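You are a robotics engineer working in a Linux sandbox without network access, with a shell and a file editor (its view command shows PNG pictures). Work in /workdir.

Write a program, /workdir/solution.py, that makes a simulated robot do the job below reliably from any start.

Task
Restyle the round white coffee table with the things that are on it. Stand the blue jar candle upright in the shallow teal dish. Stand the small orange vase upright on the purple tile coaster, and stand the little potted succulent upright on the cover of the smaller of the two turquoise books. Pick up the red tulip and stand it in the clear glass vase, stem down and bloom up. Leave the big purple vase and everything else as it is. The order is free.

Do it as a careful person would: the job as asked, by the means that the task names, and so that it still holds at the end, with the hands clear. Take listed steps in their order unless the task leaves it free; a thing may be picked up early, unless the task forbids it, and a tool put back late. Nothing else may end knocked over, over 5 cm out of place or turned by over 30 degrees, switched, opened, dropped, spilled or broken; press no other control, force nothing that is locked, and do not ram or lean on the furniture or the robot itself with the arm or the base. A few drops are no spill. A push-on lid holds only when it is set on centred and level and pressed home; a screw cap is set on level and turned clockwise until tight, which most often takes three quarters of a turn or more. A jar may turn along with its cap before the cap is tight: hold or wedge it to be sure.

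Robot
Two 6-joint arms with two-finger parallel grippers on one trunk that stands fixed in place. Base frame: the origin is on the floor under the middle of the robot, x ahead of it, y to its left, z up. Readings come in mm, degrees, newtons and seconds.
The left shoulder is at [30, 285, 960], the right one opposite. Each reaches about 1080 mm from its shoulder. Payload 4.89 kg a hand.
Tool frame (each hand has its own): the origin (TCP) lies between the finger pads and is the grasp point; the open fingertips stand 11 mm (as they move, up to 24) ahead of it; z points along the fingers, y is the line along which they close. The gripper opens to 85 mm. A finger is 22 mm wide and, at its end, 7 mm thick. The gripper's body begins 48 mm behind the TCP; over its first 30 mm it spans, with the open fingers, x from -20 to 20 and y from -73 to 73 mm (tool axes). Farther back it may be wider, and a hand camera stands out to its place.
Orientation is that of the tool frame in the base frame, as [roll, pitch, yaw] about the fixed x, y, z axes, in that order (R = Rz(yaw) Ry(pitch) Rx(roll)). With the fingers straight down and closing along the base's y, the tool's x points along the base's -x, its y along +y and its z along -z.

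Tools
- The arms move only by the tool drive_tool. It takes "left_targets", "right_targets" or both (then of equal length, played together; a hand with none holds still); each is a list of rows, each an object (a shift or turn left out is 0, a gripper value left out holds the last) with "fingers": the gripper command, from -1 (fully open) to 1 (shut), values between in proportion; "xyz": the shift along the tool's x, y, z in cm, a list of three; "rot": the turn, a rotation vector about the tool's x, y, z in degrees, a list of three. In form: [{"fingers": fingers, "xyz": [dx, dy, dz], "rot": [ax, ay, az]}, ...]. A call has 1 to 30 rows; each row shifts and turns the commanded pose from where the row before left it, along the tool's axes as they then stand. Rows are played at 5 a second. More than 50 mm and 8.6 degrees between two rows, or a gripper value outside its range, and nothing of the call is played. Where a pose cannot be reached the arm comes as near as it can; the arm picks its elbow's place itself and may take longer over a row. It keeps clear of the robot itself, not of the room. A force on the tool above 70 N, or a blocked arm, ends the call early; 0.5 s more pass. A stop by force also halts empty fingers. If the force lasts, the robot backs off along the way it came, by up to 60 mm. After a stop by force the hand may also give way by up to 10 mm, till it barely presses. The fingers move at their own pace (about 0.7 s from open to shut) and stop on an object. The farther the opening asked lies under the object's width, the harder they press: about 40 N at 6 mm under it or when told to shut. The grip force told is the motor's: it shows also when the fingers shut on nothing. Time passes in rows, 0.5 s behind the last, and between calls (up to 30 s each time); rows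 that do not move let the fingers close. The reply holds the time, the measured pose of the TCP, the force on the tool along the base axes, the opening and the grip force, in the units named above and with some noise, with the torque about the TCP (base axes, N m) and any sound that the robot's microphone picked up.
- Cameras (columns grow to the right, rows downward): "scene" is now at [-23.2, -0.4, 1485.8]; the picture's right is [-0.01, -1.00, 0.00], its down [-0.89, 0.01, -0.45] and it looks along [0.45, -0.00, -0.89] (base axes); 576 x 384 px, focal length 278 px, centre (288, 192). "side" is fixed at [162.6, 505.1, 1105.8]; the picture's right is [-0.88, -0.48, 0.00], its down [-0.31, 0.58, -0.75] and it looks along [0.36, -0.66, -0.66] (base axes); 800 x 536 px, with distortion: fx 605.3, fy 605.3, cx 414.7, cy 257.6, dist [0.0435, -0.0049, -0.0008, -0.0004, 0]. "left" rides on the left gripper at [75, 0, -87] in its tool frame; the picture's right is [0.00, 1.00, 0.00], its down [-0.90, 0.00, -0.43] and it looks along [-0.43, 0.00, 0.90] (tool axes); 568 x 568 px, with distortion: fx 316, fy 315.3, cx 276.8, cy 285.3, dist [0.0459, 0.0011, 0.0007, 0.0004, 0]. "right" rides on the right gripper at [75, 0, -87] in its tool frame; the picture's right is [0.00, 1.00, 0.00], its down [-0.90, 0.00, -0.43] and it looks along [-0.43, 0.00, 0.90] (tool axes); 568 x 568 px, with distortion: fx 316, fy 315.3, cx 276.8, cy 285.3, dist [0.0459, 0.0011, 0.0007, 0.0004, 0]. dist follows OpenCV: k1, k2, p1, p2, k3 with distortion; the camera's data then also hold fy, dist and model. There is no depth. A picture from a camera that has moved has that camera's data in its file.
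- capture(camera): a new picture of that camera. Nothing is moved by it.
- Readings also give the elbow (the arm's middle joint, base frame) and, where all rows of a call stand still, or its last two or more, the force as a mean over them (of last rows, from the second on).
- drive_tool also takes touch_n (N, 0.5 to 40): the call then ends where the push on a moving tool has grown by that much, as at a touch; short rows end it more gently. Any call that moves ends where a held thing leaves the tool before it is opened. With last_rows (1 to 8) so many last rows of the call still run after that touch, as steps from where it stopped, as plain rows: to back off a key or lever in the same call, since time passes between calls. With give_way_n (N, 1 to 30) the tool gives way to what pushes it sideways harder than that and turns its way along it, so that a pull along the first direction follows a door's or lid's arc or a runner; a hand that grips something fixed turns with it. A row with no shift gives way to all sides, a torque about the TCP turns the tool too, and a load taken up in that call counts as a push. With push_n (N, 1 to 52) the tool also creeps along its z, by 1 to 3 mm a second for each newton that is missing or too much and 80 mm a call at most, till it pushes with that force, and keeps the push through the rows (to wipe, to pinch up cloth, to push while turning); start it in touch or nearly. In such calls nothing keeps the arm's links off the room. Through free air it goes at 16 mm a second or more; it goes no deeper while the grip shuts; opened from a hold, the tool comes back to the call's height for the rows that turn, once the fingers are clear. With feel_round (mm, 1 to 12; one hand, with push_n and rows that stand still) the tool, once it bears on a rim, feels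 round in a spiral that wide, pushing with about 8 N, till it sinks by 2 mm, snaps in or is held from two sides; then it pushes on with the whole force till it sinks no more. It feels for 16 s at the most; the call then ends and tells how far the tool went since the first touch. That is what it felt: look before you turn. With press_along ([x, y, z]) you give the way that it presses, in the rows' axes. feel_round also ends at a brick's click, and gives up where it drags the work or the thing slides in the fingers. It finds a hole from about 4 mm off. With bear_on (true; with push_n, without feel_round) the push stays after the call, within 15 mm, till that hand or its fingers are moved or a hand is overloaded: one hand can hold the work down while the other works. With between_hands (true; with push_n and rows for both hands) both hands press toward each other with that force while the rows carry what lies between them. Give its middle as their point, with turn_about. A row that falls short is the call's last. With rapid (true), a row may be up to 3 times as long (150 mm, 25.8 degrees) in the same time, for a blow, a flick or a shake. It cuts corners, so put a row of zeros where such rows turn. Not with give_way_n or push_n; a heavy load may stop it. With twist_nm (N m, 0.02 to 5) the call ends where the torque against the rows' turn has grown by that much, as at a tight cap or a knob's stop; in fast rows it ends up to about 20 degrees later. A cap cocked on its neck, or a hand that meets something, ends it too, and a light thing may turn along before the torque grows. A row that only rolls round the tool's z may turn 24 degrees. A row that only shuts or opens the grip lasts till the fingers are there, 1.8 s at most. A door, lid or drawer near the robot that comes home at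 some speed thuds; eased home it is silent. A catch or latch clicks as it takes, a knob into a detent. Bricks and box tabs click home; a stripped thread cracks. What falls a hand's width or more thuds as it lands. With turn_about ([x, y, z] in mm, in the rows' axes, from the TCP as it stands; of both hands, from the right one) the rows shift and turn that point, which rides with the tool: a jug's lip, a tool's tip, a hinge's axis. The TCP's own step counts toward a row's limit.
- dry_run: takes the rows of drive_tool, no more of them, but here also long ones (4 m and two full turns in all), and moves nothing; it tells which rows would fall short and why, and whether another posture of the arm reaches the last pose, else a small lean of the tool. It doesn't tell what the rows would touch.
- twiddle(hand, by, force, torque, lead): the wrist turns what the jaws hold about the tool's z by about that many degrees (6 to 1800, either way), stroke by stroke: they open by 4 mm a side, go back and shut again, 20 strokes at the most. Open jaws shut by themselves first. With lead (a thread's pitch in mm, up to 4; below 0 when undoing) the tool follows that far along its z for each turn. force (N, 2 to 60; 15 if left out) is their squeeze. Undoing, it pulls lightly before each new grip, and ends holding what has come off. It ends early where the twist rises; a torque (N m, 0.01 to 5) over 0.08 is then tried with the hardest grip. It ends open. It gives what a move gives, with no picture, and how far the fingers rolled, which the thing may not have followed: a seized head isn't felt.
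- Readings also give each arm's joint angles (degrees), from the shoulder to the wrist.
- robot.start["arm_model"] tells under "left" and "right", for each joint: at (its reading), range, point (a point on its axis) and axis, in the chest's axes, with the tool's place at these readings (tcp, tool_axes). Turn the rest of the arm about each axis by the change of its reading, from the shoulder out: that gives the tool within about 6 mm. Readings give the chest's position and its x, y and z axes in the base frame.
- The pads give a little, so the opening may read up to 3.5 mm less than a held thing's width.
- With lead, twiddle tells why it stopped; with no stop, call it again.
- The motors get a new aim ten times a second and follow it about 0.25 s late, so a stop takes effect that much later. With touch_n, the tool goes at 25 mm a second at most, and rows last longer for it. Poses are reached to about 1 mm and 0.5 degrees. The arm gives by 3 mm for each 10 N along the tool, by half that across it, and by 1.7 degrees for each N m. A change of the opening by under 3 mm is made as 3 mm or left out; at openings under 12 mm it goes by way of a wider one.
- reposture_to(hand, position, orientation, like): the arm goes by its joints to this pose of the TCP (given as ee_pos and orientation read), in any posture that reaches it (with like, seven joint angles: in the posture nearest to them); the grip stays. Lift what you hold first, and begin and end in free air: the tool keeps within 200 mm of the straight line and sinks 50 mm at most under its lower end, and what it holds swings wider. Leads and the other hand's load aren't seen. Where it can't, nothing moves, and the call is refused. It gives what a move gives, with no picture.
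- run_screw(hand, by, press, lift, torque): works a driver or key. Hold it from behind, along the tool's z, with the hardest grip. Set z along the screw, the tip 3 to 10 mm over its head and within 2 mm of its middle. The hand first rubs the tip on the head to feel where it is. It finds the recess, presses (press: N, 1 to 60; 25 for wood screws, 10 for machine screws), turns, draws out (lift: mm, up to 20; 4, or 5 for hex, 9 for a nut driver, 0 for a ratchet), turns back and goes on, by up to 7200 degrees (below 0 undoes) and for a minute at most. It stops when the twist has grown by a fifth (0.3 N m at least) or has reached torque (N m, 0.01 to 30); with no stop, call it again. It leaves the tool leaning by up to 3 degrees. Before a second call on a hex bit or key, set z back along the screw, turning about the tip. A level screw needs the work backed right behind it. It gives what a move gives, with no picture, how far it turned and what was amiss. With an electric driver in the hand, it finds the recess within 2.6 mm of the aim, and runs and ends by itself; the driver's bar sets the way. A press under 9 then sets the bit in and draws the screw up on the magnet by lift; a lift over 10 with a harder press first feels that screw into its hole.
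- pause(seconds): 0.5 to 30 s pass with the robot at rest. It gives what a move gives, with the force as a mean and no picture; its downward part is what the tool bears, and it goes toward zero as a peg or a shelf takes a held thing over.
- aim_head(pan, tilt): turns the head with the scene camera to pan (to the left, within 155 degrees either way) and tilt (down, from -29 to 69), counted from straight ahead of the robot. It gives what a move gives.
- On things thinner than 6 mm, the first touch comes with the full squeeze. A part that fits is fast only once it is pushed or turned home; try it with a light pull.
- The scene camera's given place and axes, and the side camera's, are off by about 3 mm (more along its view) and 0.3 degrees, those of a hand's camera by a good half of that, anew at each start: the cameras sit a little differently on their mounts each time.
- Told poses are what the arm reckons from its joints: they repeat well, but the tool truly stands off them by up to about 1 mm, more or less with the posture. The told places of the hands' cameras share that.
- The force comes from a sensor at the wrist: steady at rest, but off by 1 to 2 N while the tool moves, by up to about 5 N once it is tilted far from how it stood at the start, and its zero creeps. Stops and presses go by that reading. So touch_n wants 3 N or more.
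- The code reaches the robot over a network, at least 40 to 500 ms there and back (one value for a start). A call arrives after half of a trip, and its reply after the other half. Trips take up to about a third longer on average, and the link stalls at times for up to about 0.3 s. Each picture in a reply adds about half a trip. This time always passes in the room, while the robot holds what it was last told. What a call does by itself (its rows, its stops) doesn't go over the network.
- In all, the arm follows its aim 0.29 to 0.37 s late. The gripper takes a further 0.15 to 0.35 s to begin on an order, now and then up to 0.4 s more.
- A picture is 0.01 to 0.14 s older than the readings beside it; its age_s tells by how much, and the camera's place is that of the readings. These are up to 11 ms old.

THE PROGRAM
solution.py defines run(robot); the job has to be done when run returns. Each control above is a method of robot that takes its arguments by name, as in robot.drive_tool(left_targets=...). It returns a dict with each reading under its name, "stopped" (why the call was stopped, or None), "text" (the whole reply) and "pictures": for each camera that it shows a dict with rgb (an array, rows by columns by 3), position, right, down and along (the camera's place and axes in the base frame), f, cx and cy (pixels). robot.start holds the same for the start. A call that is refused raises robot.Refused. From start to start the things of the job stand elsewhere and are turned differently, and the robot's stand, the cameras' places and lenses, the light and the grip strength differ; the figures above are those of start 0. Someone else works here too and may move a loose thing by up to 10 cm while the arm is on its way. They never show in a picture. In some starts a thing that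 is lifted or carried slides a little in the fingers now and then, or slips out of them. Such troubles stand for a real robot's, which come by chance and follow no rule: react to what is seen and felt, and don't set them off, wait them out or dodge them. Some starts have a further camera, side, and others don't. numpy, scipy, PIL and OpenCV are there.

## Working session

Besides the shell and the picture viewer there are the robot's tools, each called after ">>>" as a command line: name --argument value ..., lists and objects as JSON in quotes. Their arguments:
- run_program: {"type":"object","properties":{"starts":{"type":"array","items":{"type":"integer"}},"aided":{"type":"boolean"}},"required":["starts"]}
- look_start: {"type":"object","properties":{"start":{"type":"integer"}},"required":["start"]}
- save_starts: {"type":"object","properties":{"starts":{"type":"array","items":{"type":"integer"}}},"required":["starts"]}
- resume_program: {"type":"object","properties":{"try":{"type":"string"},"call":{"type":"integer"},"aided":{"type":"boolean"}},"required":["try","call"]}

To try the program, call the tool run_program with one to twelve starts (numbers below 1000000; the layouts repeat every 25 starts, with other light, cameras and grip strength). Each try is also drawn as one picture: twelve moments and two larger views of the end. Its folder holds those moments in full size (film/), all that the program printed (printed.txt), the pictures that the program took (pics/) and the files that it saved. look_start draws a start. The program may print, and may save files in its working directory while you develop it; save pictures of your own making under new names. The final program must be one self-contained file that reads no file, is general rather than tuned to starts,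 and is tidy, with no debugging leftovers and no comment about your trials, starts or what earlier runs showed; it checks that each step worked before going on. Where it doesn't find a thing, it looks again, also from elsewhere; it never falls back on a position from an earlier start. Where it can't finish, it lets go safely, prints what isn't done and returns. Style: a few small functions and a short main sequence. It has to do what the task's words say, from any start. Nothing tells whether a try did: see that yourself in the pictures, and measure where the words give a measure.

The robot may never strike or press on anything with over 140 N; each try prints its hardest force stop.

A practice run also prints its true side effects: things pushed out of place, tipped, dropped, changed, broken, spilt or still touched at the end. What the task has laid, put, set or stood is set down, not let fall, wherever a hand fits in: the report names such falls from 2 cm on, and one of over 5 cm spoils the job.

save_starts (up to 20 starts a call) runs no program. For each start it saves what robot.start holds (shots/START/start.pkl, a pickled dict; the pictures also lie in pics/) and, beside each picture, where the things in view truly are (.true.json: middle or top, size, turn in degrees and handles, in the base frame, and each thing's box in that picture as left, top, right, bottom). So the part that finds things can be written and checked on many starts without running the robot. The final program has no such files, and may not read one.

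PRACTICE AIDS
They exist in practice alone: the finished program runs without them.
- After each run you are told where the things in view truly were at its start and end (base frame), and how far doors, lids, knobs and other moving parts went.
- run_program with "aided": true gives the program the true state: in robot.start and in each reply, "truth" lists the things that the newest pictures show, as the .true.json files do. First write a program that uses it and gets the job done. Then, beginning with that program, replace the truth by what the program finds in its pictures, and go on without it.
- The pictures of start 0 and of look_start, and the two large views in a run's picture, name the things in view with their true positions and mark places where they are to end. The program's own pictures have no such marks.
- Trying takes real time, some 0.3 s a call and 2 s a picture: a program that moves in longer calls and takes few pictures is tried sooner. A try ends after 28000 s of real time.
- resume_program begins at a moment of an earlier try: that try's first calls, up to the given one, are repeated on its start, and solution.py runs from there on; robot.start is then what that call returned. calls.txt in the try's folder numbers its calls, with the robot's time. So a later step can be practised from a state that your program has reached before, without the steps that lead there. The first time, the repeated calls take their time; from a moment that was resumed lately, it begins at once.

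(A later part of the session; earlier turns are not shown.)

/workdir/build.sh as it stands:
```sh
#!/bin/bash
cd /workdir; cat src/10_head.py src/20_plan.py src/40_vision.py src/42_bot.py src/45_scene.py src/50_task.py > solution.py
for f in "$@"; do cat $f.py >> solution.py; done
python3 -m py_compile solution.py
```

```bash
cd /workdir && cat src/50_task.py
```

```text
# ---------------------------------------------------------------- the job

# Grips on a standing thing: (merit, pitch, how far short of its axis, height over its foot).
GRIPS = {
    'orange vase': [(8, 45, 2, 46), (6, 35, 3, 47), (4, -35, -3, 47), (6, -45, -2, 46), (-6, 20, 1, 50)],
    'candle': [(3, 0, 0, 55), (4, 15, 0, 55), (4, 30, 0, 56), (-15, 45, 0, 61), (0, -15, 0, 55),
               (0, -30, 0, 56), (-18, -45, 0, 61)],
    'succulent': [(8, 45, 0, 55), (5, 53, 0, 53), (5, 35, 0, 57), (0, 20, 0, 60), (-3, 0, 0, 60), (3, -35, 0, 57),
                  (6, -45, 0, 55), (6, -60, 0, 50)],
    'tulip': [(4, 55, 6, 276), (0, 45, 6, 276), (0, 65, 6, 276), (-8, 75, 6, 276)],
}
# The jaws' opening on the way in, and the least and most that they read when they hold the thing.
JAWS = {'orange vase': (85, 79, 86), 'candle': (85, 70, 79), 'succulent': (85, 78, 86), 'tulip': (24, 2, 14)}
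# Stations on the way to a grip: (back along the fingers, up).
APPROACH = [(90, 60), (90, 0), (45, 0), (0, 0)]
# Places from which the left hand sees the table; the first is where it rests.
LOOKOUTS = [(450, 400, 900, -55, 27), (420, 170, 960, -20, 20), (540, 520, 900, -80, 27)]
# How often a thing is tried before the others have their turn, and how often in all.
IN_A_ROW, TRIES = 3, 6


def lookout(hand, index=0):
    return np.array(LOOKOUTS[index], float) * [1, SIDE[hand], 1, SIDE[hand], 1]


def attempt(step, *arguments):
    try:
        step(*arguments)
    except Trouble as trouble:
        print('Trouble:', trouble)


def survey(arms, scene):
    """Find all the things, and look from elsewhere too while one is missing."""
    def seek(names):
        return [name for name in names if not (name == 'tulip' and scene.find_bloom(views))
                and not scene.find(name, views, anywhere=True)]

    views = arms.look('scene', *SIDE)
    scene.missing = seek(THINGS)
    for hand, index in [(hand, index) for index in (1, 2) for hand in SIDE]:
        if scene.missing:
            attempt(rest, arms, scene)
            attempt(travel, arms, scene, hand, lookout(hand, index))
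            views += arms.look(hand)
            scene.missing = seek(scene.missing)
    attempt(rest, arms, scene)


def travel(arms, scene, hand, pose):
    """Bring an empty hand to the pose, round all that is in the way."""
    if length(arms.pose(hand) - pose) > 3:
        stop = arms.follow(hand, find_path(hand, arms.pose(hand), pose, scene.obstacles(hand)))
        if stop:
            raise Trouble(stop)


def rest(arms, scene, hands=SIDE):
    """Bring these hands to their rests and open them."""
    for hand in hands:
        travel(arms, scene, hand, lookout(hand))
        if arms.width(hand) < 80:
            arms.set_jaws(hand, 85)


def grip_poses(name, pose, grip, yaws):
    """The tool poses that hold a thing with that grip, one for each heading."""
    _, pitch, short, height = grip
    axis, ahead = axis_of(pose), heading(yaws)
    tilt = np.arctan2(ahead @ axis, axis[2])[:, None]
    points = pose[:3] + (height - THINGS[name][0]) * axis - short * (np.cos(tilt) * ahead - np.sin(tilt) * UP)
    return np.column_stack([points, yaws, pitch - np.degrees(tilt)])


def headings(pose):
    """The headings from which level jaws can close across the thing's axis."""
    x, y, _ = axis_of(pose)
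    return np.arange(-180.0, 180, 10) if upright(pose) else np.degrees(np.arctan2(y, x)) + np.array([0, 180])


def hover(name, pose):
    """The pose over a goal from which a load can sink straight into it."""
    return shifted(pose, up=255 if name == 'tulip' else 60)


def glance(name, pose):
    """The same, tilted where that is needed for the hand camera to see the goal."""
    return hover(name, pose) - [0, 0, 0, 0, 30 * (name == 'tulip')]


class Transfer:
    """One attempt to bring one thing to its goal."""

    def __init__(self, arms, scene, name, tries):
        self.arms, self.scene, self.name, self.goal = arms, scene, name, GOALS[name]
        # Later tries choose their grip more at random and make do with less room.
        self.rng, self.whim, self.room = np.random.default_rng(tries), 4.0 * tries, -1.5 * tries
        self.hand = self.grip = self.pick = self.place = self.offset = self.hold = None
        self.gripped = False

    def spot(self, offset):
        """The place for the thing's foot, that far off the goal's middle."""
        return self.scene.seat(self.goal) + offset

    def choose(self):
        """Choose a way to the goal or, if no hand has one, to a free place on the table near it."""
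        self.goal, offsets = GOALS[self.name], [(0, 0, 0)]
        if self.goal == 'book':
            offsets += [(x, y, 0) for x, y in ((-15, 0), (-30, 0), (-25, -20), (-25, 20))]
        offsets = self.free(np.array(offsets, float), 38)
        best = max(self.ways(offsets, np.zeros(3)), key=lambda way: way[0], default=None)
        if best is None and len(offsets) and self.name in POTS:
            wish, self.goal = self.spot(0) - self.scene.at['table'][:3], 'table'
            offsets = self.free(grid((0, 0), TABLE_RADIUS - 110, 50, 0)[:, :3], 50)
            best = max(self.ways(offsets, wish), key=lambda way: way[0], default=None)
        if best is None:
            raise Trouble('there is no room to take it or to set it down')
        self.hand, self.grip, self.offset, self.pick, self.place = best[1:]

    def free(self, offsets, room):
        """Those spots on the goal that have so much room around them."""
        others = [part for other in self.scene.at if other not in (self.name, self.goal)
                  for part in self.scene.shape(other)]
        level = self.spot(0)[2] + 5
        others = [part[:6] + [0, 1e4] for part in others if part[6] < level + 100 and part[7] > level]
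        return offsets[distance(self.spot(offsets), others) > room]

    def ways(self, offsets, wish):
        """For each hand, grip and spot, the two headings that leave most room at both ends."""
        name, start = self.name, self.scene.at[self.name]
        for hand, grip in [(hand, grip) for hand in SIDE for grip in GRIPS[name]]:
            blocks = self.scene.obstacles(hand, name)
            picks = unwound(hand, grip_poses(name, start, grip, headings(start)))
            stations = [shifted(picks, *station) for station in APPROACH + [(0, 40)]]
            before = np.minimum(clearance(hand, np.array(stations), blocks).min(0), 30)[:, None]
            for offset in offsets:
                end = np.r_[self.spot(offset) + THINGS[name][0] * UP, 0, 0, 0]
                places = unwound(hand, grip_poses(name, end, grip, headings(end)))
                stations = [shifted(places, *station) for station in APPROACH]
                stations += [hover(name, places), glance(name, places)]
                after = np.minimum(clearance(hand, np.array(stations), blocks).min(0), 30)
                least = np.minimum(before, after)
                merit = before + after + 2 * np.minimum(least, 15) - 0.03 * abs(picks[:, None, 3] - places[:, 3])
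                i, j = np.unravel_index(np.where(least > self.room, merit, -1e3).argmax(), merit.shape)
                if least[i, j] > self.room:
                    liking = (grip[0] - 0.4 * length(offset - wish) + 0.01 * SIDE[hand] * (start[1] + end[1])
                              + self.whim * self.rng.normal())
                    yield merit[i, j] + liking, hand, grip, offset, picks[i], places[j]

    def close_in(self):
        """Bring the open jaws round the thing, steered by the hand camera; tells whether they are."""
        arms, scene, hand, name = self.arms, self.scene, self.hand, self.name
        for index, station in enumerate(APPROACH[:-1]):
            if not scene.find(name, arms.look(hand)):
                break
            yaws = self.pick[3:4] if upright(scene.at[name]) else headings(scene.at[name])
            yaws = self.pick[3] + wrap(yaws - self.pick[3])
            aim = grip_poses(name, scene.at[name], self.grip, yaws)[abs(yaws - self.pick[3]).argmin()]
            if length(aim - self.pick) > (20 if index < 2 else 12):
                break
            self.pick, onward = aim, shifted(aim, *APPROACH[index + 1])
            arms.follow(hand, [shifted(aim, *station), onward], step=4 if index == 2 else 10, touch_n=5)
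            if length(arms.pose(hand)[:3] - onward[:3]) > 5:
                break
        else:
            if match(arms.look(hand), name, scene.at[name][None], 3)[0] > 0.3:
                return True
        arms.follow(hand, [shifted(self.pick, *station) for station in APPROACH[index::-1]], step=12)
        return False

    def take(self):
        """Go to the thing, wherever it is by now, and shut the jaws on it."""
        arms, scene, name = self.arms, self.scene, self.name
        opening, least, most = JAWS[name]
        for _ in range(3):
            self.choose()
            rest(arms, scene, set(SIDE) - {self.hand})
            travel(arms, scene, self.hand, shifted(self.pick, *APPROACH[0]))
            arms.set_jaws(self.hand, opening)
            if self.close_in():
                break
            if not scene.find(name, arms.look('scene', *SIDE), anywhere=True):
                raise Trouble('it is not to be seen')
        else:
            raise Trouble('the jaws could not be brought round it')
        self.gripped = True
        arms.set_jaws(self.hand, 0)
        if not least < arms.width(self.hand) < most:
            raise Trouble('the jaws did not close on it as they should')
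        self.note_hold(scene.at[name])
        self.hold[0][1] = 0

    def note_hold(self, pose):
        position, turn = self.arms.frame(self.hand)
        self.hold = turn.inv().apply(pose[:3] - position), turn.inv().as_matrix() @ turn_of(pose)
        self.scene.at[self.name] = pose
        self.scene.lifted.add(self.name)

    def held_pose(self, twist=(0, 0, 0)):
        """The pose of the load if it sits as last seen, but for a twist about the tool's axes."""
        position, turn = self.arms.frame(self.hand)
        turn = turn * Rotation.from_rotvec(twist, degrees=True)
        angles = Rotation.from_matrix(turn.as_matrix() @ self.hold[1]).as_euler('xyz', degrees=True)
        return np.r_[position + turn.apply(self.hold[0]), angles]

    def check_hold(self, views):
        """See how the thing now sits in the jaws; tells how far it has slid."""
        expected = self.held_pose()
        if self.name == 'tulip':
            guesses = np.array([self.held_pose([0, swing, 0]) for swing in range(-30, 31, 2)])
            steps = [wrap(self.held_pose(twist) - expected) for twist in ([0, 1, 0], 4 * self.hold[1][:, 2])]
        else:
            sink, ahead = np.r_[-UP, 0, 0, 0], np.r_[heading(self.arms.pose(self.hand)[3]), 0, 0, 0]
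            guesses, steps = expected + np.outer(np.arange(-4, 44, 4), sink), [3 * sink, 0.7 * ahead]
        pose, score = search(views, self.name, guesses, np.array(steps))
        needed = match(views, self.name, expected[None], 0.7)[0] + 0.03 + 0.0025 * length(pose[:3] - expected[:3])
        self.note_hold(pose if score > max(needed, 0.25) else expected)
        return length(self.scene.at[self.name][:3] - expected[:3])

    def move(self, path, step, **options):
        """Move with the load; tells whether a touch ended the move."""
        stop = self.arms.follow(self.hand, path, step, **options)
        if stop:
            self.arms.pause(1)
        if self.arms.width(self.hand) < 0.6 * JAWS[self.name][1]:
            self.hold = None
            raise Trouble('it slipped out of the jaws')
        if stop and not options:
            raise Trouble(stop)
        return bool(stop)

    def carry(self, pose):
        """Bring the load to the pose, low over the table and round all that is in the way."""
        middle, turn = self.hold
        spots, radius = np.outer([30 - THINGS[self.name][0], 10], UP), 42
        if self.name == 'tulip':
            spots, radius = np.vstack([strand(STEM, 7), 155 * UP]), 22
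        balls = FINGER_BALLS + [(*(middle + turn @ spot), radius) for spot in spots]
        blocks = self.scene.obstacles(self.hand, self.name)
        self.move(find_path(self.hand, self.arms.pose(self.hand), pose, blocks, balls, True), 25)

    def standing(self, spot, yaw):
        """The tool pose in which the load stands upright, with its foot and its axis about that spot."""
        middle, turn = self.hold
        pose = np.array([0, 0, 0, yaw, np.degrees(np.arctan2(-turn[0, 2], -turn[2, 2]))])
        pose[:3] = spot - (middle + turn @ (foot_of(self.name) * [0.5, 1, 1])) @ tool_axes(pose)
        return pose

    def lower(self, pose):
        """Sink toward the pose until the load is felt to rest on something."""
        return (self.move([shifted(pose, up=12)], 5, touch_n=5)
                or self.move([shifted(pose, up=-12)], 1.5, touch_n=3.5))

    def look_at_goal(self):
        views = self.arms.look('scene', *SIDE)
        self.check_hold(views)
        return self.scene.find(self.goal, views)

    def deliver(self):
        """Carry the load over its goal, wherever that is by now, and set it down there."""
        name = self.name
        for _ in range(4):
            pose = self.standing(self.spot(self.offset), self.place[3])
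            if clearance(self.hand, pose, self.scene.obstacles(self.hand, name)) < self.room - 8:
                raise Trouble('there is no room for the hand at the %s' % self.goal)
            self.carry(glance(name, pose))
            if not self.look_at_goal():
                raise Trouble('the %s is not to be seen' % self.goal)
            aim = self.standing(self.spot(self.offset), self.place[3])
            if length(aim[:2] - pose[:2]) > 25:
                continue
            self.move([hover(name, aim)], 15)
            touched = self.lower(aim)
            self.look_at_goal()
            if touched and self.scene.stands_on(name, self.goal):
                self.hold = None
                return
            self.move([hover(name, aim)], 15)
        raise Trouble('it did not come to rest on the %s' % self.goal)

    def put_back(self):
        """Set the load down where it was taken from."""
        if length(self.arms.pose(self.hand) - self.pick) > 50:
            self.carry(shifted(self.pick, up=50))
        self.move([shifted(self.pick, up=-40)], 1.5, touch_n=3.5)

    def withdraw(self):
        """Open the hand and draw it back as far as there is room."""
        self.arms.set_jaws(self.hand, 85)
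        here, blocks = self.arms.pose(self.hand), self.scene.obstacles(self.hand, self.name)
        for back, up in APPROACH[-2::-1]:
            if clearance(self.hand, shifted(here, back, up), blocks) < self.room - 3:
                break
            if self.arms.follow(self.hand, [shifted(here, back, up)], 6 if back < 50 else 20):
                break

    def perform(self):
        self.take()
        self.move([shifted(self.arms.pose(self.hand), up=40)], 10)
        if self.check_hold(self.arms.look('scene', *SIDE)) > (18 if self.name in POTS else 45):
            raise Trouble('it has slid too far in the jaws')
        self.deliver()

    def finish(self):
        """Let go safely, whatever has happened, and bring the hands to their rests."""
        if self.hold:
            try:
                self.put_back()
            except Trouble:
                if self.hold:
                    here = self.arms.pose(self.hand)
                    self.arms.follow(self.hand, [shifted(here, up=TABLE_Z - here[2])], 3, touch_n=4)
        if self.gripped:
            self.withdraw()
        rest(self.arms, self.scene)


def run(robot):
    arms, scene, tries = Arms(robot), Scene(), dict.fromkeys(GOALS, 0)
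    for hand in SIDE:
        arms.follow(hand, [lookout(hand)])
    while True:
        survey(arms, scene)
        undone = [name for name in GOALS if not scene.done(name)]
        name = min(undone, key=lambda name: tries[name] // IN_A_ROW, default=None)
        if name is None or tries[name] >= TRIES:
            break
        if not {name, GOALS[name]} & set(scene.missing) and {'table', 'purple vase', 'glass'} <= set(scene.at):
            transfer = Transfer(arms, scene, name, tries[name])
            print('Taking the', name)
            attempt(transfer.perform)
            attempt(transfer.finish)
        tries[name] += 1
    print('Not done: ' + ', '.join(undone) if undone else 'All four things stand in their places.')
```

```bash
cd /workdir && ./build.sh dev && cat dev.py && cat sm.py && ls runs | tail -5
```

```text
import pickle as _pk, time as _tm, traceback as _tb
np.set_printoptions(suppress=True,precision=1,linewidth=220)
_print=print
def log(*a):
    with open('log.txt','a') as f: f.write(' '.join(('%.2f'%x if isinstance(x,(float,np.floating)) else str(x)) for x in a)+'\n')
def print(*a):
    if a[0]!='Taking the': log('PRINT',*a)
_N={'orange vase':'small orange vase','candle':'jar candle','succulent':'succulent','dish':'teal dish','coaster':'tile coaster','glass':'glass vase','purple vase':'purple vase','book':'Sea Glass book','big book':'Coastal Houses book','tulip':'red tulip','bloom':'red tulip'}
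_S={'k':0,'truth':{},'calls':0}
class _R:
    def __init__(s,r):
        s.r=r; s.start=r.start; s.Refused=r.Refused
        if 'left' not in r.start.get('pictures',{}) or 'right' not in r.start.get('pictures',{}):
            s.start=dict(r.pause(seconds=.5)); s.start['pictures']={h:r.capture(camera=h)['pictures'][h] for h in SIDE}
    def __getattr__(s,n):
        def f(**k):
            o=getattr(s.r,n)(**k); _S['calls']+=1; _S['last']=o
            for t in o.get('truth',[]):
                if 'centre' in t: _S['truth'][t['name']]=t
            h=[l for l in o['text'].split('\n') if 'heard' in l]
            if h: log('      SOUND',h)
            return o
        return f
def _err(name,pose):
    t=_S['truth'].get(_N.get(name))
    if not t: return ''
    e=(placed(np.array([[11.,0,0]]),pose)[0] if name=='tulip' else pose[:3])-t['centre']; return 'err %s tilt %s%s'%(e,t['tilt'],' BIG' if length(e)>9 and name!='bloom' else '')
_look=Arms.look
def _l(self,*cams):
    out=[]
    for c in cams:
        v=_look(self,c)[0]; _S['k']+=1; v.k=_S['k']; out.append(v)
        _pk.dump(dict(pic=_S['last']['pictures'][c],eye=v.eye,axes=v.axes,open=(v.open*255).astype(np.uint8),truth=dict(_S['truth']),reply={k:x for k,x in self.reply.items() if k not in('pictures','truth')}),open('%03d_%s.pkl'%(v.k,c),'wb'))
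    return out
Arms.look=_l
_fit=Scene.find
def _f(self,name,views,anywhere=False):
    ok=_fit(self,name,views,anywhere)
    if name not in self.at: log('    fit',name,[v.k for v in views],'[0 0 0 0 0 0] 0.00 err [0 0 0] NOTFOUND'); return ok
    p=self.at[name]; s=match([v.behind(self.in_front(name,v)) for v in views],name,p[None],.7)[0]; e=_err(name,p)
    if not ok or not _S.get('survey') or 'BIG' in e or s<THINGS[name][1]+.04 or (name in POTS and not upright(p)): log('    fit',name,[v.k for v in views],p,s,e,'' if ok else 'NOTFOUND','LYING'*(name in POTS and not upright(p)))
    return ok
Scene.find=_f
_sv=survey
def survey(arms,scene):
    _S['survey']=1; t0=_tm.process_time(); _sv(arms,scene); _S['survey']=0
    log('SURVEY t',arms.reply['time'],'pic',_S['k'],'cpu %.0f'%(_tm.process_time()-t0),'missing',scene.missing,'done',[n for n in GOALS if scene.done(n)],scene.at.get('bloom',''))
    _pk.dump(dict(scene.at),open('%03d_scene_at.pk'%_S['k'],'wb'))
_fo=Arms.follow
def _g(self,hand,path,step=40.0,**o):
    s=_fo(self,hand,path,step,**o); r=self.reply
    log('  #%d'%_S['calls'],r['time'],hand[0],self.pose(hand),'F',r[hand+'_wrist_force'],'w',r[hand+'_gripper_width'],('STOP '+s[:75]) if s else ''); return s
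Arms.follow=_g
_sj=Arms.set_jaws
def _j(self,hand,o): _sj(self,hand,o); log('  #%d'%_S['calls'],'jaws',o,'->',self.width(hand),self.reply[hand+'_grasp_force'],self.reply[hand+'_wrist_force'])
Arms.set_jaws=_j
_ch=Transfer.choose
def _c(self): _ch(self); log('CHOOSE',self.name,self.goal,self.hand,self.grip,self.offset,self.pick,self.place)
Transfer.choose=_c
_hold=Transfer.check_hold
def _h(self,views):
    d=_hold(self,views); p=self.scene.at[self.name]
    log('    hold',self.name,[v.k for v in views],'slid',d,p,match(views,self.name,p[None],.7)[0],_err(self.name,p)); return d
Transfer.check_hold=_h
_run=run
def run(robot):
    t0=_tm.time()
    try: _run(_R(robot))
    except Exception: log(_tb.format_exc()); raise
    finally: log('END real %.0f cpu %.0f'%(_tm.time()-t0,_tm.process_time()))
import sys,re,glob
for d in sys.argv[1:]:
  for d in sorted(glob.glob('runs/'+d)):
    print('==',d); o=[]
    for l in open(d+'/log.txt').read().split('\n'):
        if l.startswith('CHOOSE'):
            m=re.match(r'CHOOSE (.*?) (\w+) (left|right) \(\S+ (\S+),',l); o.append('[%s>%s %s%s]'%(m[1][:4],m[2][:4],m[3][0],m[4]))
        elif l.startswith('PRINT'): o.append('!'+l[6:60])
        elif l.startswith('SURVEY'):
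            m=re.search(r'pic (\d+).*missing (\[.*?\])',l); o.append('S%s%s'%(m[1],'' if m[2]=='[]' else m[2]))
        elif 'SOUND' in l: o.append(l.strip()[6:50])
        elif l.startswith('END') : o.append(l)
        elif l.startswith('Traceback'): o.append('CRASH')
        elif 'hold' in l:
            m=re.search(r'hold (.*?) \[(\d+).*slid (\S+) \[.*?\] (\S+) err (\[.*?\])',l)
            e=[float(x) for x in m[5][1:-1].split()]; n=sum(x*x for x in e)**.5
            if (float(m[3])>(6 if m[1]!='tulip' else 25)) or n>(7 if m[1]!='tulip' else 18) or float(m[4])<.3: o.append('hold%s:slid%.0f,s%.2f,e%.0f'%(m[2],float(m[3]),float(m[4]),n))
        elif ' fit ' in l and 'err' in l:
            m=re.search(r'fit (.*?) \[(\d+).*?\] \[.*?\] (\S+) err (\[.*?\])',l); e=[float(x) for x in m[4][1:-1].split()]; n=sum(x*x for x in e)**.5
            if n>12 or (m[1]=='glass' and float(m[3])<.19) or 'NOTF' in l or 'LYING' in l: o.append('fit%s:%s,s%s,e%.0f%s'%(m[2],m[1][:6],m[3],n,'NOT'*('NOTF' in l)+'LYING'*('LYING' in l)))
        elif 'STOP' in l and 'changed by as much' not in l: o.append(l.split()[0]+l[l.index('STOP')+4:][-45:])
    print(' '.join(o))
019_start57
019_start61
019_start64
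019_start65
019_start67
```

>>> run_program --starts '[77,78,79,82,86,88,89,90,92,93,94,96]' --aided true

```text
start 77: the program ran to its end; ended at 273 s after 144 calls; force stops 0; side effects: candle jar tipped; candle jar was dropped, not set down; jar candle was let fall 7 cm into its place; picture: runs/020_start77/film.png
truly, at the start (base frame, mm): jar candle middle [571.0, 4.0, 444.0], turned 56.0 degrees; teal dish middle [565.0, 141.0, 418.0], turned -90.0 degrees; small orange vase middle [850.0, 131.0, 502.0], turned -90.0 degrees; tile coaster middle [616.0, 315.0, 408.0], turned -106.0 degrees; succulent middle [730.0, -234.0, 454.0], turned -90.0 degrees; Sea Glass book middle [855.0, 151.0, 445.0], turned -94.0 degrees; red tulip middle [456.0, 26.0, 421.0], turned -90.0 degrees; glass vase middle [612.0, -204.0, 512.0], turned -2.0 degrees; Coastal Houses book middle [820.0, 171.0, 419.0], turned -88.0 degrees; flowering branch middle [853.0, -68.0, 676.0], turned -90.0 degrees; purple vase middle [850.0, -90.0, 540.0], turned -90.0 degrees
truly, at the end (base frame, mm): jar candle middle [640.0, -22.0, 439.0], turned 5.0 degrees; teal dish middle [565.0, 141.0, 418.0], turned -90.0 degrees; small orange vase middle [623.0, 317.0, 462.0], turned -56.0 degrees; tile coaster middle [616.0, 315.0, 408.0], turned -106.0 degrees; succulent middle [836.0, 131.0, 506.0], turned 163.0 degrees; Sea Glass book middle [855.0, 151.0, 445.0], turned -94.0 degrees; red tulip middle [615.0, -222.0, 586.0], turned -72.0 degrees

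start 78: the program ran to its end; ended at 252 s after 138 calls; force stops 0; side effects: none; picture: runs/020_start78/film.png
truly, at the start (base frame, mm): jar candle middle [522.0, 1.0, 444.0], turned -114.0 degrees; teal dish middle [515.0, 146.0, 418.0], turned -90.0 degrees; small orange vase middle [800.0, 136.0, 502.0], turned -90.0 degrees; tile coaster middle [556.0, 309.0, 408.0], turned -15.0 degrees; succulent middle [680.0, -229.0, 454.0], turned -90.0 degrees; Sea Glass book middle [805.0, 156.0, 445.0], turned -94.0 degrees; red tulip middle [406.0, 31.0, 421.0], turned -90.0 degrees; glass vase top [549.0, -168.0, 414.0], turned 89.0 degrees; glass vase middle [549.0, -168.0, 512.0], turned 89.0 degrees; flowering branch middle [803.0, -63.0, 676.0], turned -90.0 degrees; purple vase middle [800.0, -85.0, 540.0], turned -90.0 degrees; Coastal Houses book middle [770.0, 176.0, 419.0], turned -88.0 degrees
truly, at the end (base frame, mm): jar candle middle [515.0, 148.0, 450.0], turned -114.0 degrees; teal dish middle [515.0, 146.0, 418.0], turned -90.0 degrees; small orange vase middle [560.0, 311.0, 462.0], turned -59.0 degrees; tile coaster middle [556.0, 309.0, 408.0], turned -15.0 degrees; succulent middle [777.0, 157.0, 506.0], turned -170.0 degrees; Sea Glass book middle [805.0, 156.0, 445.0], turned -94.0 degrees; red tulip middle [552.0, -187.0, 587.0], turned -60.0 degrees

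start 79: the program ran to its end; ended at 248 s after 145 calls; force stops 0; side effects: none; picture: runs/020_start79/film.png
truly, at the start (base frame, mm): jar candle middle [642.0, -93.0, 444.0], turned 83.0 degrees; teal dish middle [633.0, 122.0, 418.0], turned -174.0 degrees; small orange vase middle [883.0, 95.0, 502.0], turned -90.0 degrees; tile coaster middle [638.0, 275.0, 408.0], turned 99.0 degrees; succulent middle [763.0, -270.0, 454.0], turned -90.0 degrees; Sea Glass book middle [888.0, 115.0, 445.0], turned -94.0 degrees; red tulip middle [489.0, -10.0, 421.0], turned -90.0 degrees; glass vase top [633.0, -230.0, 414.0], turned -90.0 degrees; glass vase middle [633.0, -230.0, 512.0], turned -90.0 degrees; flowering branch middle [886.0, -104.0, 676.0], turned -90.0 degrees; purple vase middle [883.0, -126.0, 540.0], turned -90.0 degrees; Coastal Houses book middle [853.0, 135.0, 419.0], turned -88.0 degrees
truly, at the end (base frame, mm): jar candle middle [631.0, 123.0, 450.0], turned 83.0 degrees; teal dish middle [633.0, 122.0, 418.0], turned -174.0 degrees; small orange vase middle [641.0, 276.0, 462.0], turned -59.0 degrees; tile coaster middle [638.0, 275.0, 408.0], turned 99.0 degrees; succulent middle [873.0, 96.0, 506.0], turned -148.0 degrees; Sea Glass book middle [888.0, 115.0, 445.0], turned -94.0 degrees; red tulip middle [634.0, -250.0, 587.0], turned -60.0 degrees

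start 82: the program ran to its end; ended at 296 s after 138 calls; force stops 0; side effects: none; picture: runs/020_start82/film.png
truly, at the start (base frame, mm): jar candle middle [582.0, -50.0, 444.0], turned 77.0 degrees; teal dish middle [613.0, 99.0, 418.0], turned 178.0 degrees; small orange vase middle [859.0, 95.0, 502.0], turned -90.0 degrees; tile coaster middle [628.0, 277.0, 408.0], turned 77.0 degrees; succulent middle [739.0, -270.0, 454.0], turned -90.0 degrees; Sea Glass book middle [864.0, 115.0, 445.0], turned -94.0 degrees; red tulip middle [465.0, -10.0, 421.0], turned -90.0 degrees; glass vase middle [616.0, -185.0, 512.0], turned -165.0 degrees; flowering branch middle [862.0, -104.0, 676.0], turned -90.0 degrees; purple vase middle [859.0, -126.0, 540.0], turned -90.0 degrees
truly, at the end (base frame, mm): jar candle middle [615.0, 100.0, 450.0], turned 77.0 degrees; teal dish middle [613.0, 99.0, 418.0], turned 178.0 degrees; small orange vase middle [631.0, 279.0, 462.0], turned -59.0 degrees; tile coaster middle [628.0, 277.0, 408.0], turned 77.0 degrees; succulent middle [834.0, 114.0, 506.0], turned -159.0 degrees; Sea Glass book middle [864.0, 115.0, 445.0], turned -94.0 degrees; red tulip middle [628.0, -190.0, 593.0], turned -38.0 degrees

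start 86: the program ran to its end; ended at 385 s after 210 calls; force stops 0; side effects: none; picture: runs/020_start86/film.png
truly, at the start (base frame, mm): jar candle middle [686.0, -31.0, 444.0], turned 68.0 degrees; teal dish middle [568.0, 155.0, 418.0], turned -90.0 degrees; small orange vase middle [853.0, 145.0, 502.0], turned -90.0 degrees; tile coaster middle [581.0, 326.0, 408.0], turned -177.0 degrees; succulent middle [733.0, -220.0, 454.0], turned -90.0 degrees; Sea Glass book middle [858.0, 165.0, 445.0], turned -94.0 degrees; red tulip middle [459.0, 40.0, 421.0], turned -90.0 degrees; glass vase middle [603.0, -180.0, 512.0], turned -90.0 degrees; purple vase middle [853.0, -76.0, 540.0], turned -90.0 degrees; flowering branch middle [856.0, -54.0, 676.0], turned -90.0 degrees; Coastal Houses book middle [823.0, 185.0, 419.0], turned -88.0 degrees
truly, at the end (base frame, mm): jar candle middle [570.0, 155.0, 450.0], turned 63.0 degrees; teal dish middle [568.0, 155.0, 418.0], turned -90.0 degrees; small orange vase middle [580.0, 320.0, 462.0], turned -87.0 degrees; tile coaster middle [581.0, 326.0, 408.0], turned -177.0 degrees; succulent middle [834.0, 168.0, 506.0], turned -160.0 degrees; Sea Glass book middle [858.0, 165.0, 445.0], turned -94.0 degrees; red tulip middle [621.0, -147.0, 583.0], turned 29.0 degrees

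start 88: the program ran to its end; ended at 305 s after 138 calls; force stops 0; side effects: none; picture: runs/020_start88/film.png
truly, at the start (base frame, mm): jar candle middle [527.0, -27.0, 444.0], turned 75.0 degrees; teal dish middle [515.0, 143.0, 418.0], turned -90.0 degrees; small orange vase middle [800.0, 133.0, 502.0], turned -90.0 degrees; tile coaster middle [528.0, 305.0, 408.0], turned -70.0 degrees; succulent middle [680.0, -232.0, 454.0], turned -90.0 degrees; Sea Glass book middle [805.0, 153.0, 445.0], turned -94.0 degrees; red tulip middle [390.0, 54.0, 421.0], turned -89.0 degrees; glass vase middle [541.0, -175.0, 512.0], turned 91.0 degrees; Coastal Houses book middle [770.0, 173.0, 419.0], turned -88.0 degrees; purple vase middle [800.0, -88.0, 540.0], turned -90.0 degrees; flowering branch middle [803.0, -66.0, 676.0], turned -90.0 degrees
truly, at the end (base frame, mm): jar candle middle [516.0, 144.0, 450.0], turned 75.0 degrees; teal dish middle [515.0, 143.0, 418.0], turned -90.0 degrees; small orange vase middle [526.0, 301.0, 462.0], turned -90.0 degrees; tile coaster middle [528.0, 305.0, 408.0], turned -70.0 degrees; succulent middle [773.0, 154.0, 506.0], turned -178.0 degrees; Sea Glass book middle [805.0, 153.0, 445.0], turned -94.0 degrees; red tulip middle [555.0, -176.0, 593.0], turned -40.0 degrees

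start 89: the program ran to its end; ended at 233 s after 138 calls; force stops 0; side effects: none; picture: runs/020_start89/film.png
truly, at the start (base frame, mm): jar candle middle [606.0, -26.0, 444.0], turned -143.0 degrees; teal dish middle [565.0, 122.0, 418.0], turned -90.0 degrees; small orange vase middle [850.0, 112.0, 502.0], turned -90.0 degrees; tile coaster middle [600.0, 267.0, 408.0], turned -90.0 degrees; succulent middle [730.0, -253.0, 454.0], turned -90.0 degrees; Sea Glass book middle [855.0, 132.0, 445.0], turned -94.0 degrees; red tulip middle [456.0, 7.0, 421.0], turned -90.0 degrees; glass vase middle [606.0, -168.0, 512.0], turned -162.0 degrees; purple vase middle [850.0, -109.0, 540.0], turned -90.0 degrees; flowering branch middle [853.0, -87.0, 676.0], turned -90.0 degrees; Coastal Houses book middle [820.0, 152.0, 419.0], turned -88.0 degrees
truly, at the end (base frame, mm): jar candle middle [564.0, 122.0, 450.0], turned -142.0 degrees; teal dish middle [565.0, 122.0, 418.0], turned -90.0 degrees; small orange vase middle [601.0, 264.0, 462.0], turned -116.0 degrees; tile coaster middle [600.0, 267.0, 408.0], turned -90.0 degrees; succulent middle [827.0, 132.0, 506.0], turned -159.0 degrees; Sea Glass book middle [855.0, 132.0, 445.0], turned -94.0 degrees; red tulip middle [614.0, -186.0, 587.0], turned -40.0 degrees

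start 90: the program ran to its end; ended at 243 s after 139 calls; force stops 0; side effects: none; picture: runs/020_start90/film.png
truly, at the start (base frame, mm): jar candle middle [560.0, -39.0, 444.0], turned 124.0 degrees; teal dish middle [515.0, 119.0, 418.0], turned -90.0 degrees; small orange vase middle [800.0, 109.0, 502.0], turned -90.0 degrees; tile coaster middle [546.0, 284.0, 408.0], turned 72.0 degrees; succulent middle [680.0, -256.0, 454.0], turned -90.0 degrees; Sea Glass book middle [805.0, 129.0, 445.0], turned -94.0 degrees; red tulip middle [406.0, 4.0, 421.0], turned -90.0 degrees; glass vase top [560.0, -216.0, 414.0], turned 94.0 degrees; glass vase middle [560.0, -216.0, 512.0], turned 94.0 degrees; Coastal Houses book middle [770.0, 149.0, 419.0], turned -88.0 degrees; flowering branch middle [803.0, -90.0, 676.0], turned -90.0 degrees; purple vase middle [800.0, -112.0, 540.0], turned -90.0 degrees
truly, at the end (base frame, mm): jar candle middle [514.0, 121.0, 450.0], turned 125.0 degrees; teal dish middle [515.0, 119.0, 418.0], turned -90.0 degrees; small orange vase middle [546.0, 281.0, 462.0], turned -60.0 degrees; tile coaster middle [546.0, 284.0, 408.0], turned 72.0 degrees; succulent middle [785.0, 129.0, 506.0], turned 159.0 degrees; Sea Glass book middle [805.0, 129.0, 445.0], turned -94.0 degrees; red tulip middle [567.0, -233.0, 587.0], turned -56.0 degrees

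start 92: the program ran to its end; ended at 307 s after 147 calls; force stops 0; side effects: none; picture: runs/020_start92/film.png
truly, at the start (base frame, mm): jar candle middle [608.0, -177.0, 444.0], turned 175.0 degrees; teal dish middle [565.0, 27.0, 418.0], turned -90.0 degrees; small orange vase middle [850.0, 17.0, 502.0], turned -90.0 degrees; tile coaster middle [615.0, 199.0, 408.0], turned -52.0 degrees; succulent middle [730.0, -348.0, 454.0], turned -90.0 degrees; Sea Glass book middle [855.0, 37.0, 445.0], turned -94.0 degrees; red tulip middle [456.0, -88.0, 421.0], turned -90.0 degrees; glass vase top [600.0, -308.0, 414.0], turned -90.0 degrees; glass vase middle [600.0, -308.0, 512.0], turned -90.0 degrees; purple vase middle [850.0, -204.0, 540.0], turned -90.0 degrees; flowering branch middle [853.0, -182.0, 676.0], turned -90.0 degrees; Coastal Houses book middle [820.0, 57.0, 419.0], turned -88.0 degrees
truly, at the end (base frame, mm): jar candle middle [565.0, 30.0, 450.0], turned 179.0 degrees; teal dish middle [565.0, 27.0, 418.0], turned -90.0 degrees; small orange vase middle [616.0, 197.0, 462.0], turned -70.0 degrees; tile coaster middle [615.0, 199.0, 408.0], turned -52.0 degrees; succulent middle [855.0, 39.0, 506.0], turned 169.0 degrees; Sea Glass book middle [855.0, 37.0, 445.0], turned -94.0 degrees; red tulip middle [606.0, -313.0, 589.0], turned -29.0 degrees; glass vase middle [600.0, -308.0, 512.0], turned -90.0 degrees

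start 93: the program ran to its end; ended at 245 s after 138 calls; force stops 0; side effects: none; picture: runs/020_start93/film.png
truly, at the start (base frame, mm): jar candle middle [581.0, -34.0, 444.0], turned -128.0 degrees; teal dish middle [565.0, 105.0, 418.0], turned -90.0 degrees; small orange vase middle [850.0, 95.0, 502.0], turned -90.0 degrees; tile coaster middle [578.0, 255.0, 408.0], turned 4.0 degrees; succulent middle [730.0, -270.0, 454.0], turned -90.0 degrees; Sea Glass book middle [855.0, 115.0, 445.0], turned -94.0 degrees; red tulip middle [456.0, -10.0, 421.0], turned -90.0 degrees; glass vase top [594.0, -221.0, 414.0], turned -61.0 degrees; glass vase middle [594.0, -221.0, 512.0], turned -61.0 degrees; purple vase middle [850.0, -126.0, 540.0], turned -90.0 degrees; flowering branch middle [853.0, -104.0, 676.0], turned -90.0 degrees; Coastal Houses book middle [820.0, 135.0, 419.0], turned -88.0 degrees
truly, at the end (base frame, mm): jar candle middle [566.0, 106.0, 450.0], turned -128.0 degrees; teal dish middle [565.0, 105.0, 418.0], turned -90.0 degrees; small orange vase middle [578.0, 253.0, 462.0], turned -131.0 degrees; tile coaster middle [578.0, 255.0, 408.0], turned 4.0 degrees; succulent middle [827.0, 116.0, 506.0], turned -160.0 degrees; Sea Glass book middle [855.0, 115.0, 445.0], turned -94.0 degrees; red tulip middle [598.0, -239.0, 587.0], turned -62.0 degrees

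start 94: the program ran to its end; ended at 258 s after 139 calls; force stops 0; side effects: none; picture: runs/020_start94/film.png
truly, at the start (base frame, mm): jar candle middle [652.0, -108.0, 444.0], turned 14.0 degrees; teal dish middle [515.0, 105.0, 418.0], turned -90.0 degrees; small orange vase middle [800.0, 95.0, 502.0], turned -90.0 degrees; tile coaster middle [545.0, 258.0, 408.0], turned -160.0 degrees; succulent middle [680.0, -270.0, 454.0], turned -90.0 degrees; Sea Glass book middle [805.0, 115.0, 445.0], turned -94.0 degrees; red tulip middle [406.0, -10.0, 421.0], turned -90.0 degrees; glass vase top [550.0, -230.0, 414.0], turned -90.0 degrees; glass vase middle [550.0, -230.0, 512.0], turned -90.0 degrees; flowering branch middle [803.0, -104.0, 676.0], turned -90.0 degrees; purple vase middle [800.0, -126.0, 540.0], turned -90.0 degrees; Coastal Houses book middle [770.0, 135.0, 419.0], turned -88.0 degrees
truly, at the end (base frame, mm): jar candle middle [513.0, 106.0, 450.0], turned 14.0 degrees; teal dish middle [515.0, 105.0, 418.0], turned -90.0 degrees; small orange vase middle [546.0, 254.0, 462.0], turned -131.0 degrees; tile coaster middle [545.0, 258.0, 408.0], turned -160.0 degrees; succulent middle [791.0, 116.0, 506.0], turned 170.0 degrees; Sea Glass book middle [805.0, 115.0, 445.0], turned -94.0 degrees; red tulip middle [553.0, -249.0, 587.0], turned -61.0 degrees

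start 96: the program ran to its end; ended at 255 s after 138 calls; force stops 0; side effects: none; picture: runs/020_start96/film.png
truly, at the start (base frame, mm): jar candle middle [572.0, -49.0, 444.0], turned -22.0 degrees; teal dish middle [565.0, 108.0, 418.0], turned -90.0 degrees; small orange vase middle [850.0, 98.0, 502.0], turned -90.0 degrees; tile coaster middle [590.0, 287.0, 408.0], turned -98.0 degrees; succulent middle [730.0, -267.0, 454.0], turned -90.0 degrees; Sea Glass book middle [855.0, 118.0, 445.0], turned -94.0 degrees; red tulip middle [456.0, -7.0, 421.0], turned -90.0 degrees; glass vase middle [600.0, -227.0, 512.0], turned -90.0 degrees; flowering branch middle [853.0, -101.0, 676.0], turned -90.0 degrees; purple vase middle [850.0, -123.0, 540.0], turned -90.0 degrees; Coastal Houses book middle [820.0, 138.0, 419.0], turned -88.0 degrees
truly, at the end (base frame, mm): jar candle middle [565.0, 109.0, 450.0], turned -22.0 degrees; teal dish middle [565.0, 108.0, 418.0], turned -90.0 degrees; small orange vase middle [593.0, 288.0, 462.0], turned -49.0 degrees; tile coaster middle [590.0, 287.0, 408.0], turned -98.0 degrees; succulent middle [823.0, 119.0, 506.0], turned -170.0 degrees; Sea Glass book middle [855.0, 118.0, 445.0], turned -94.0 degrees; red tulip middle [612.0, -233.0, 593.0], turned -41.0 degrees
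```

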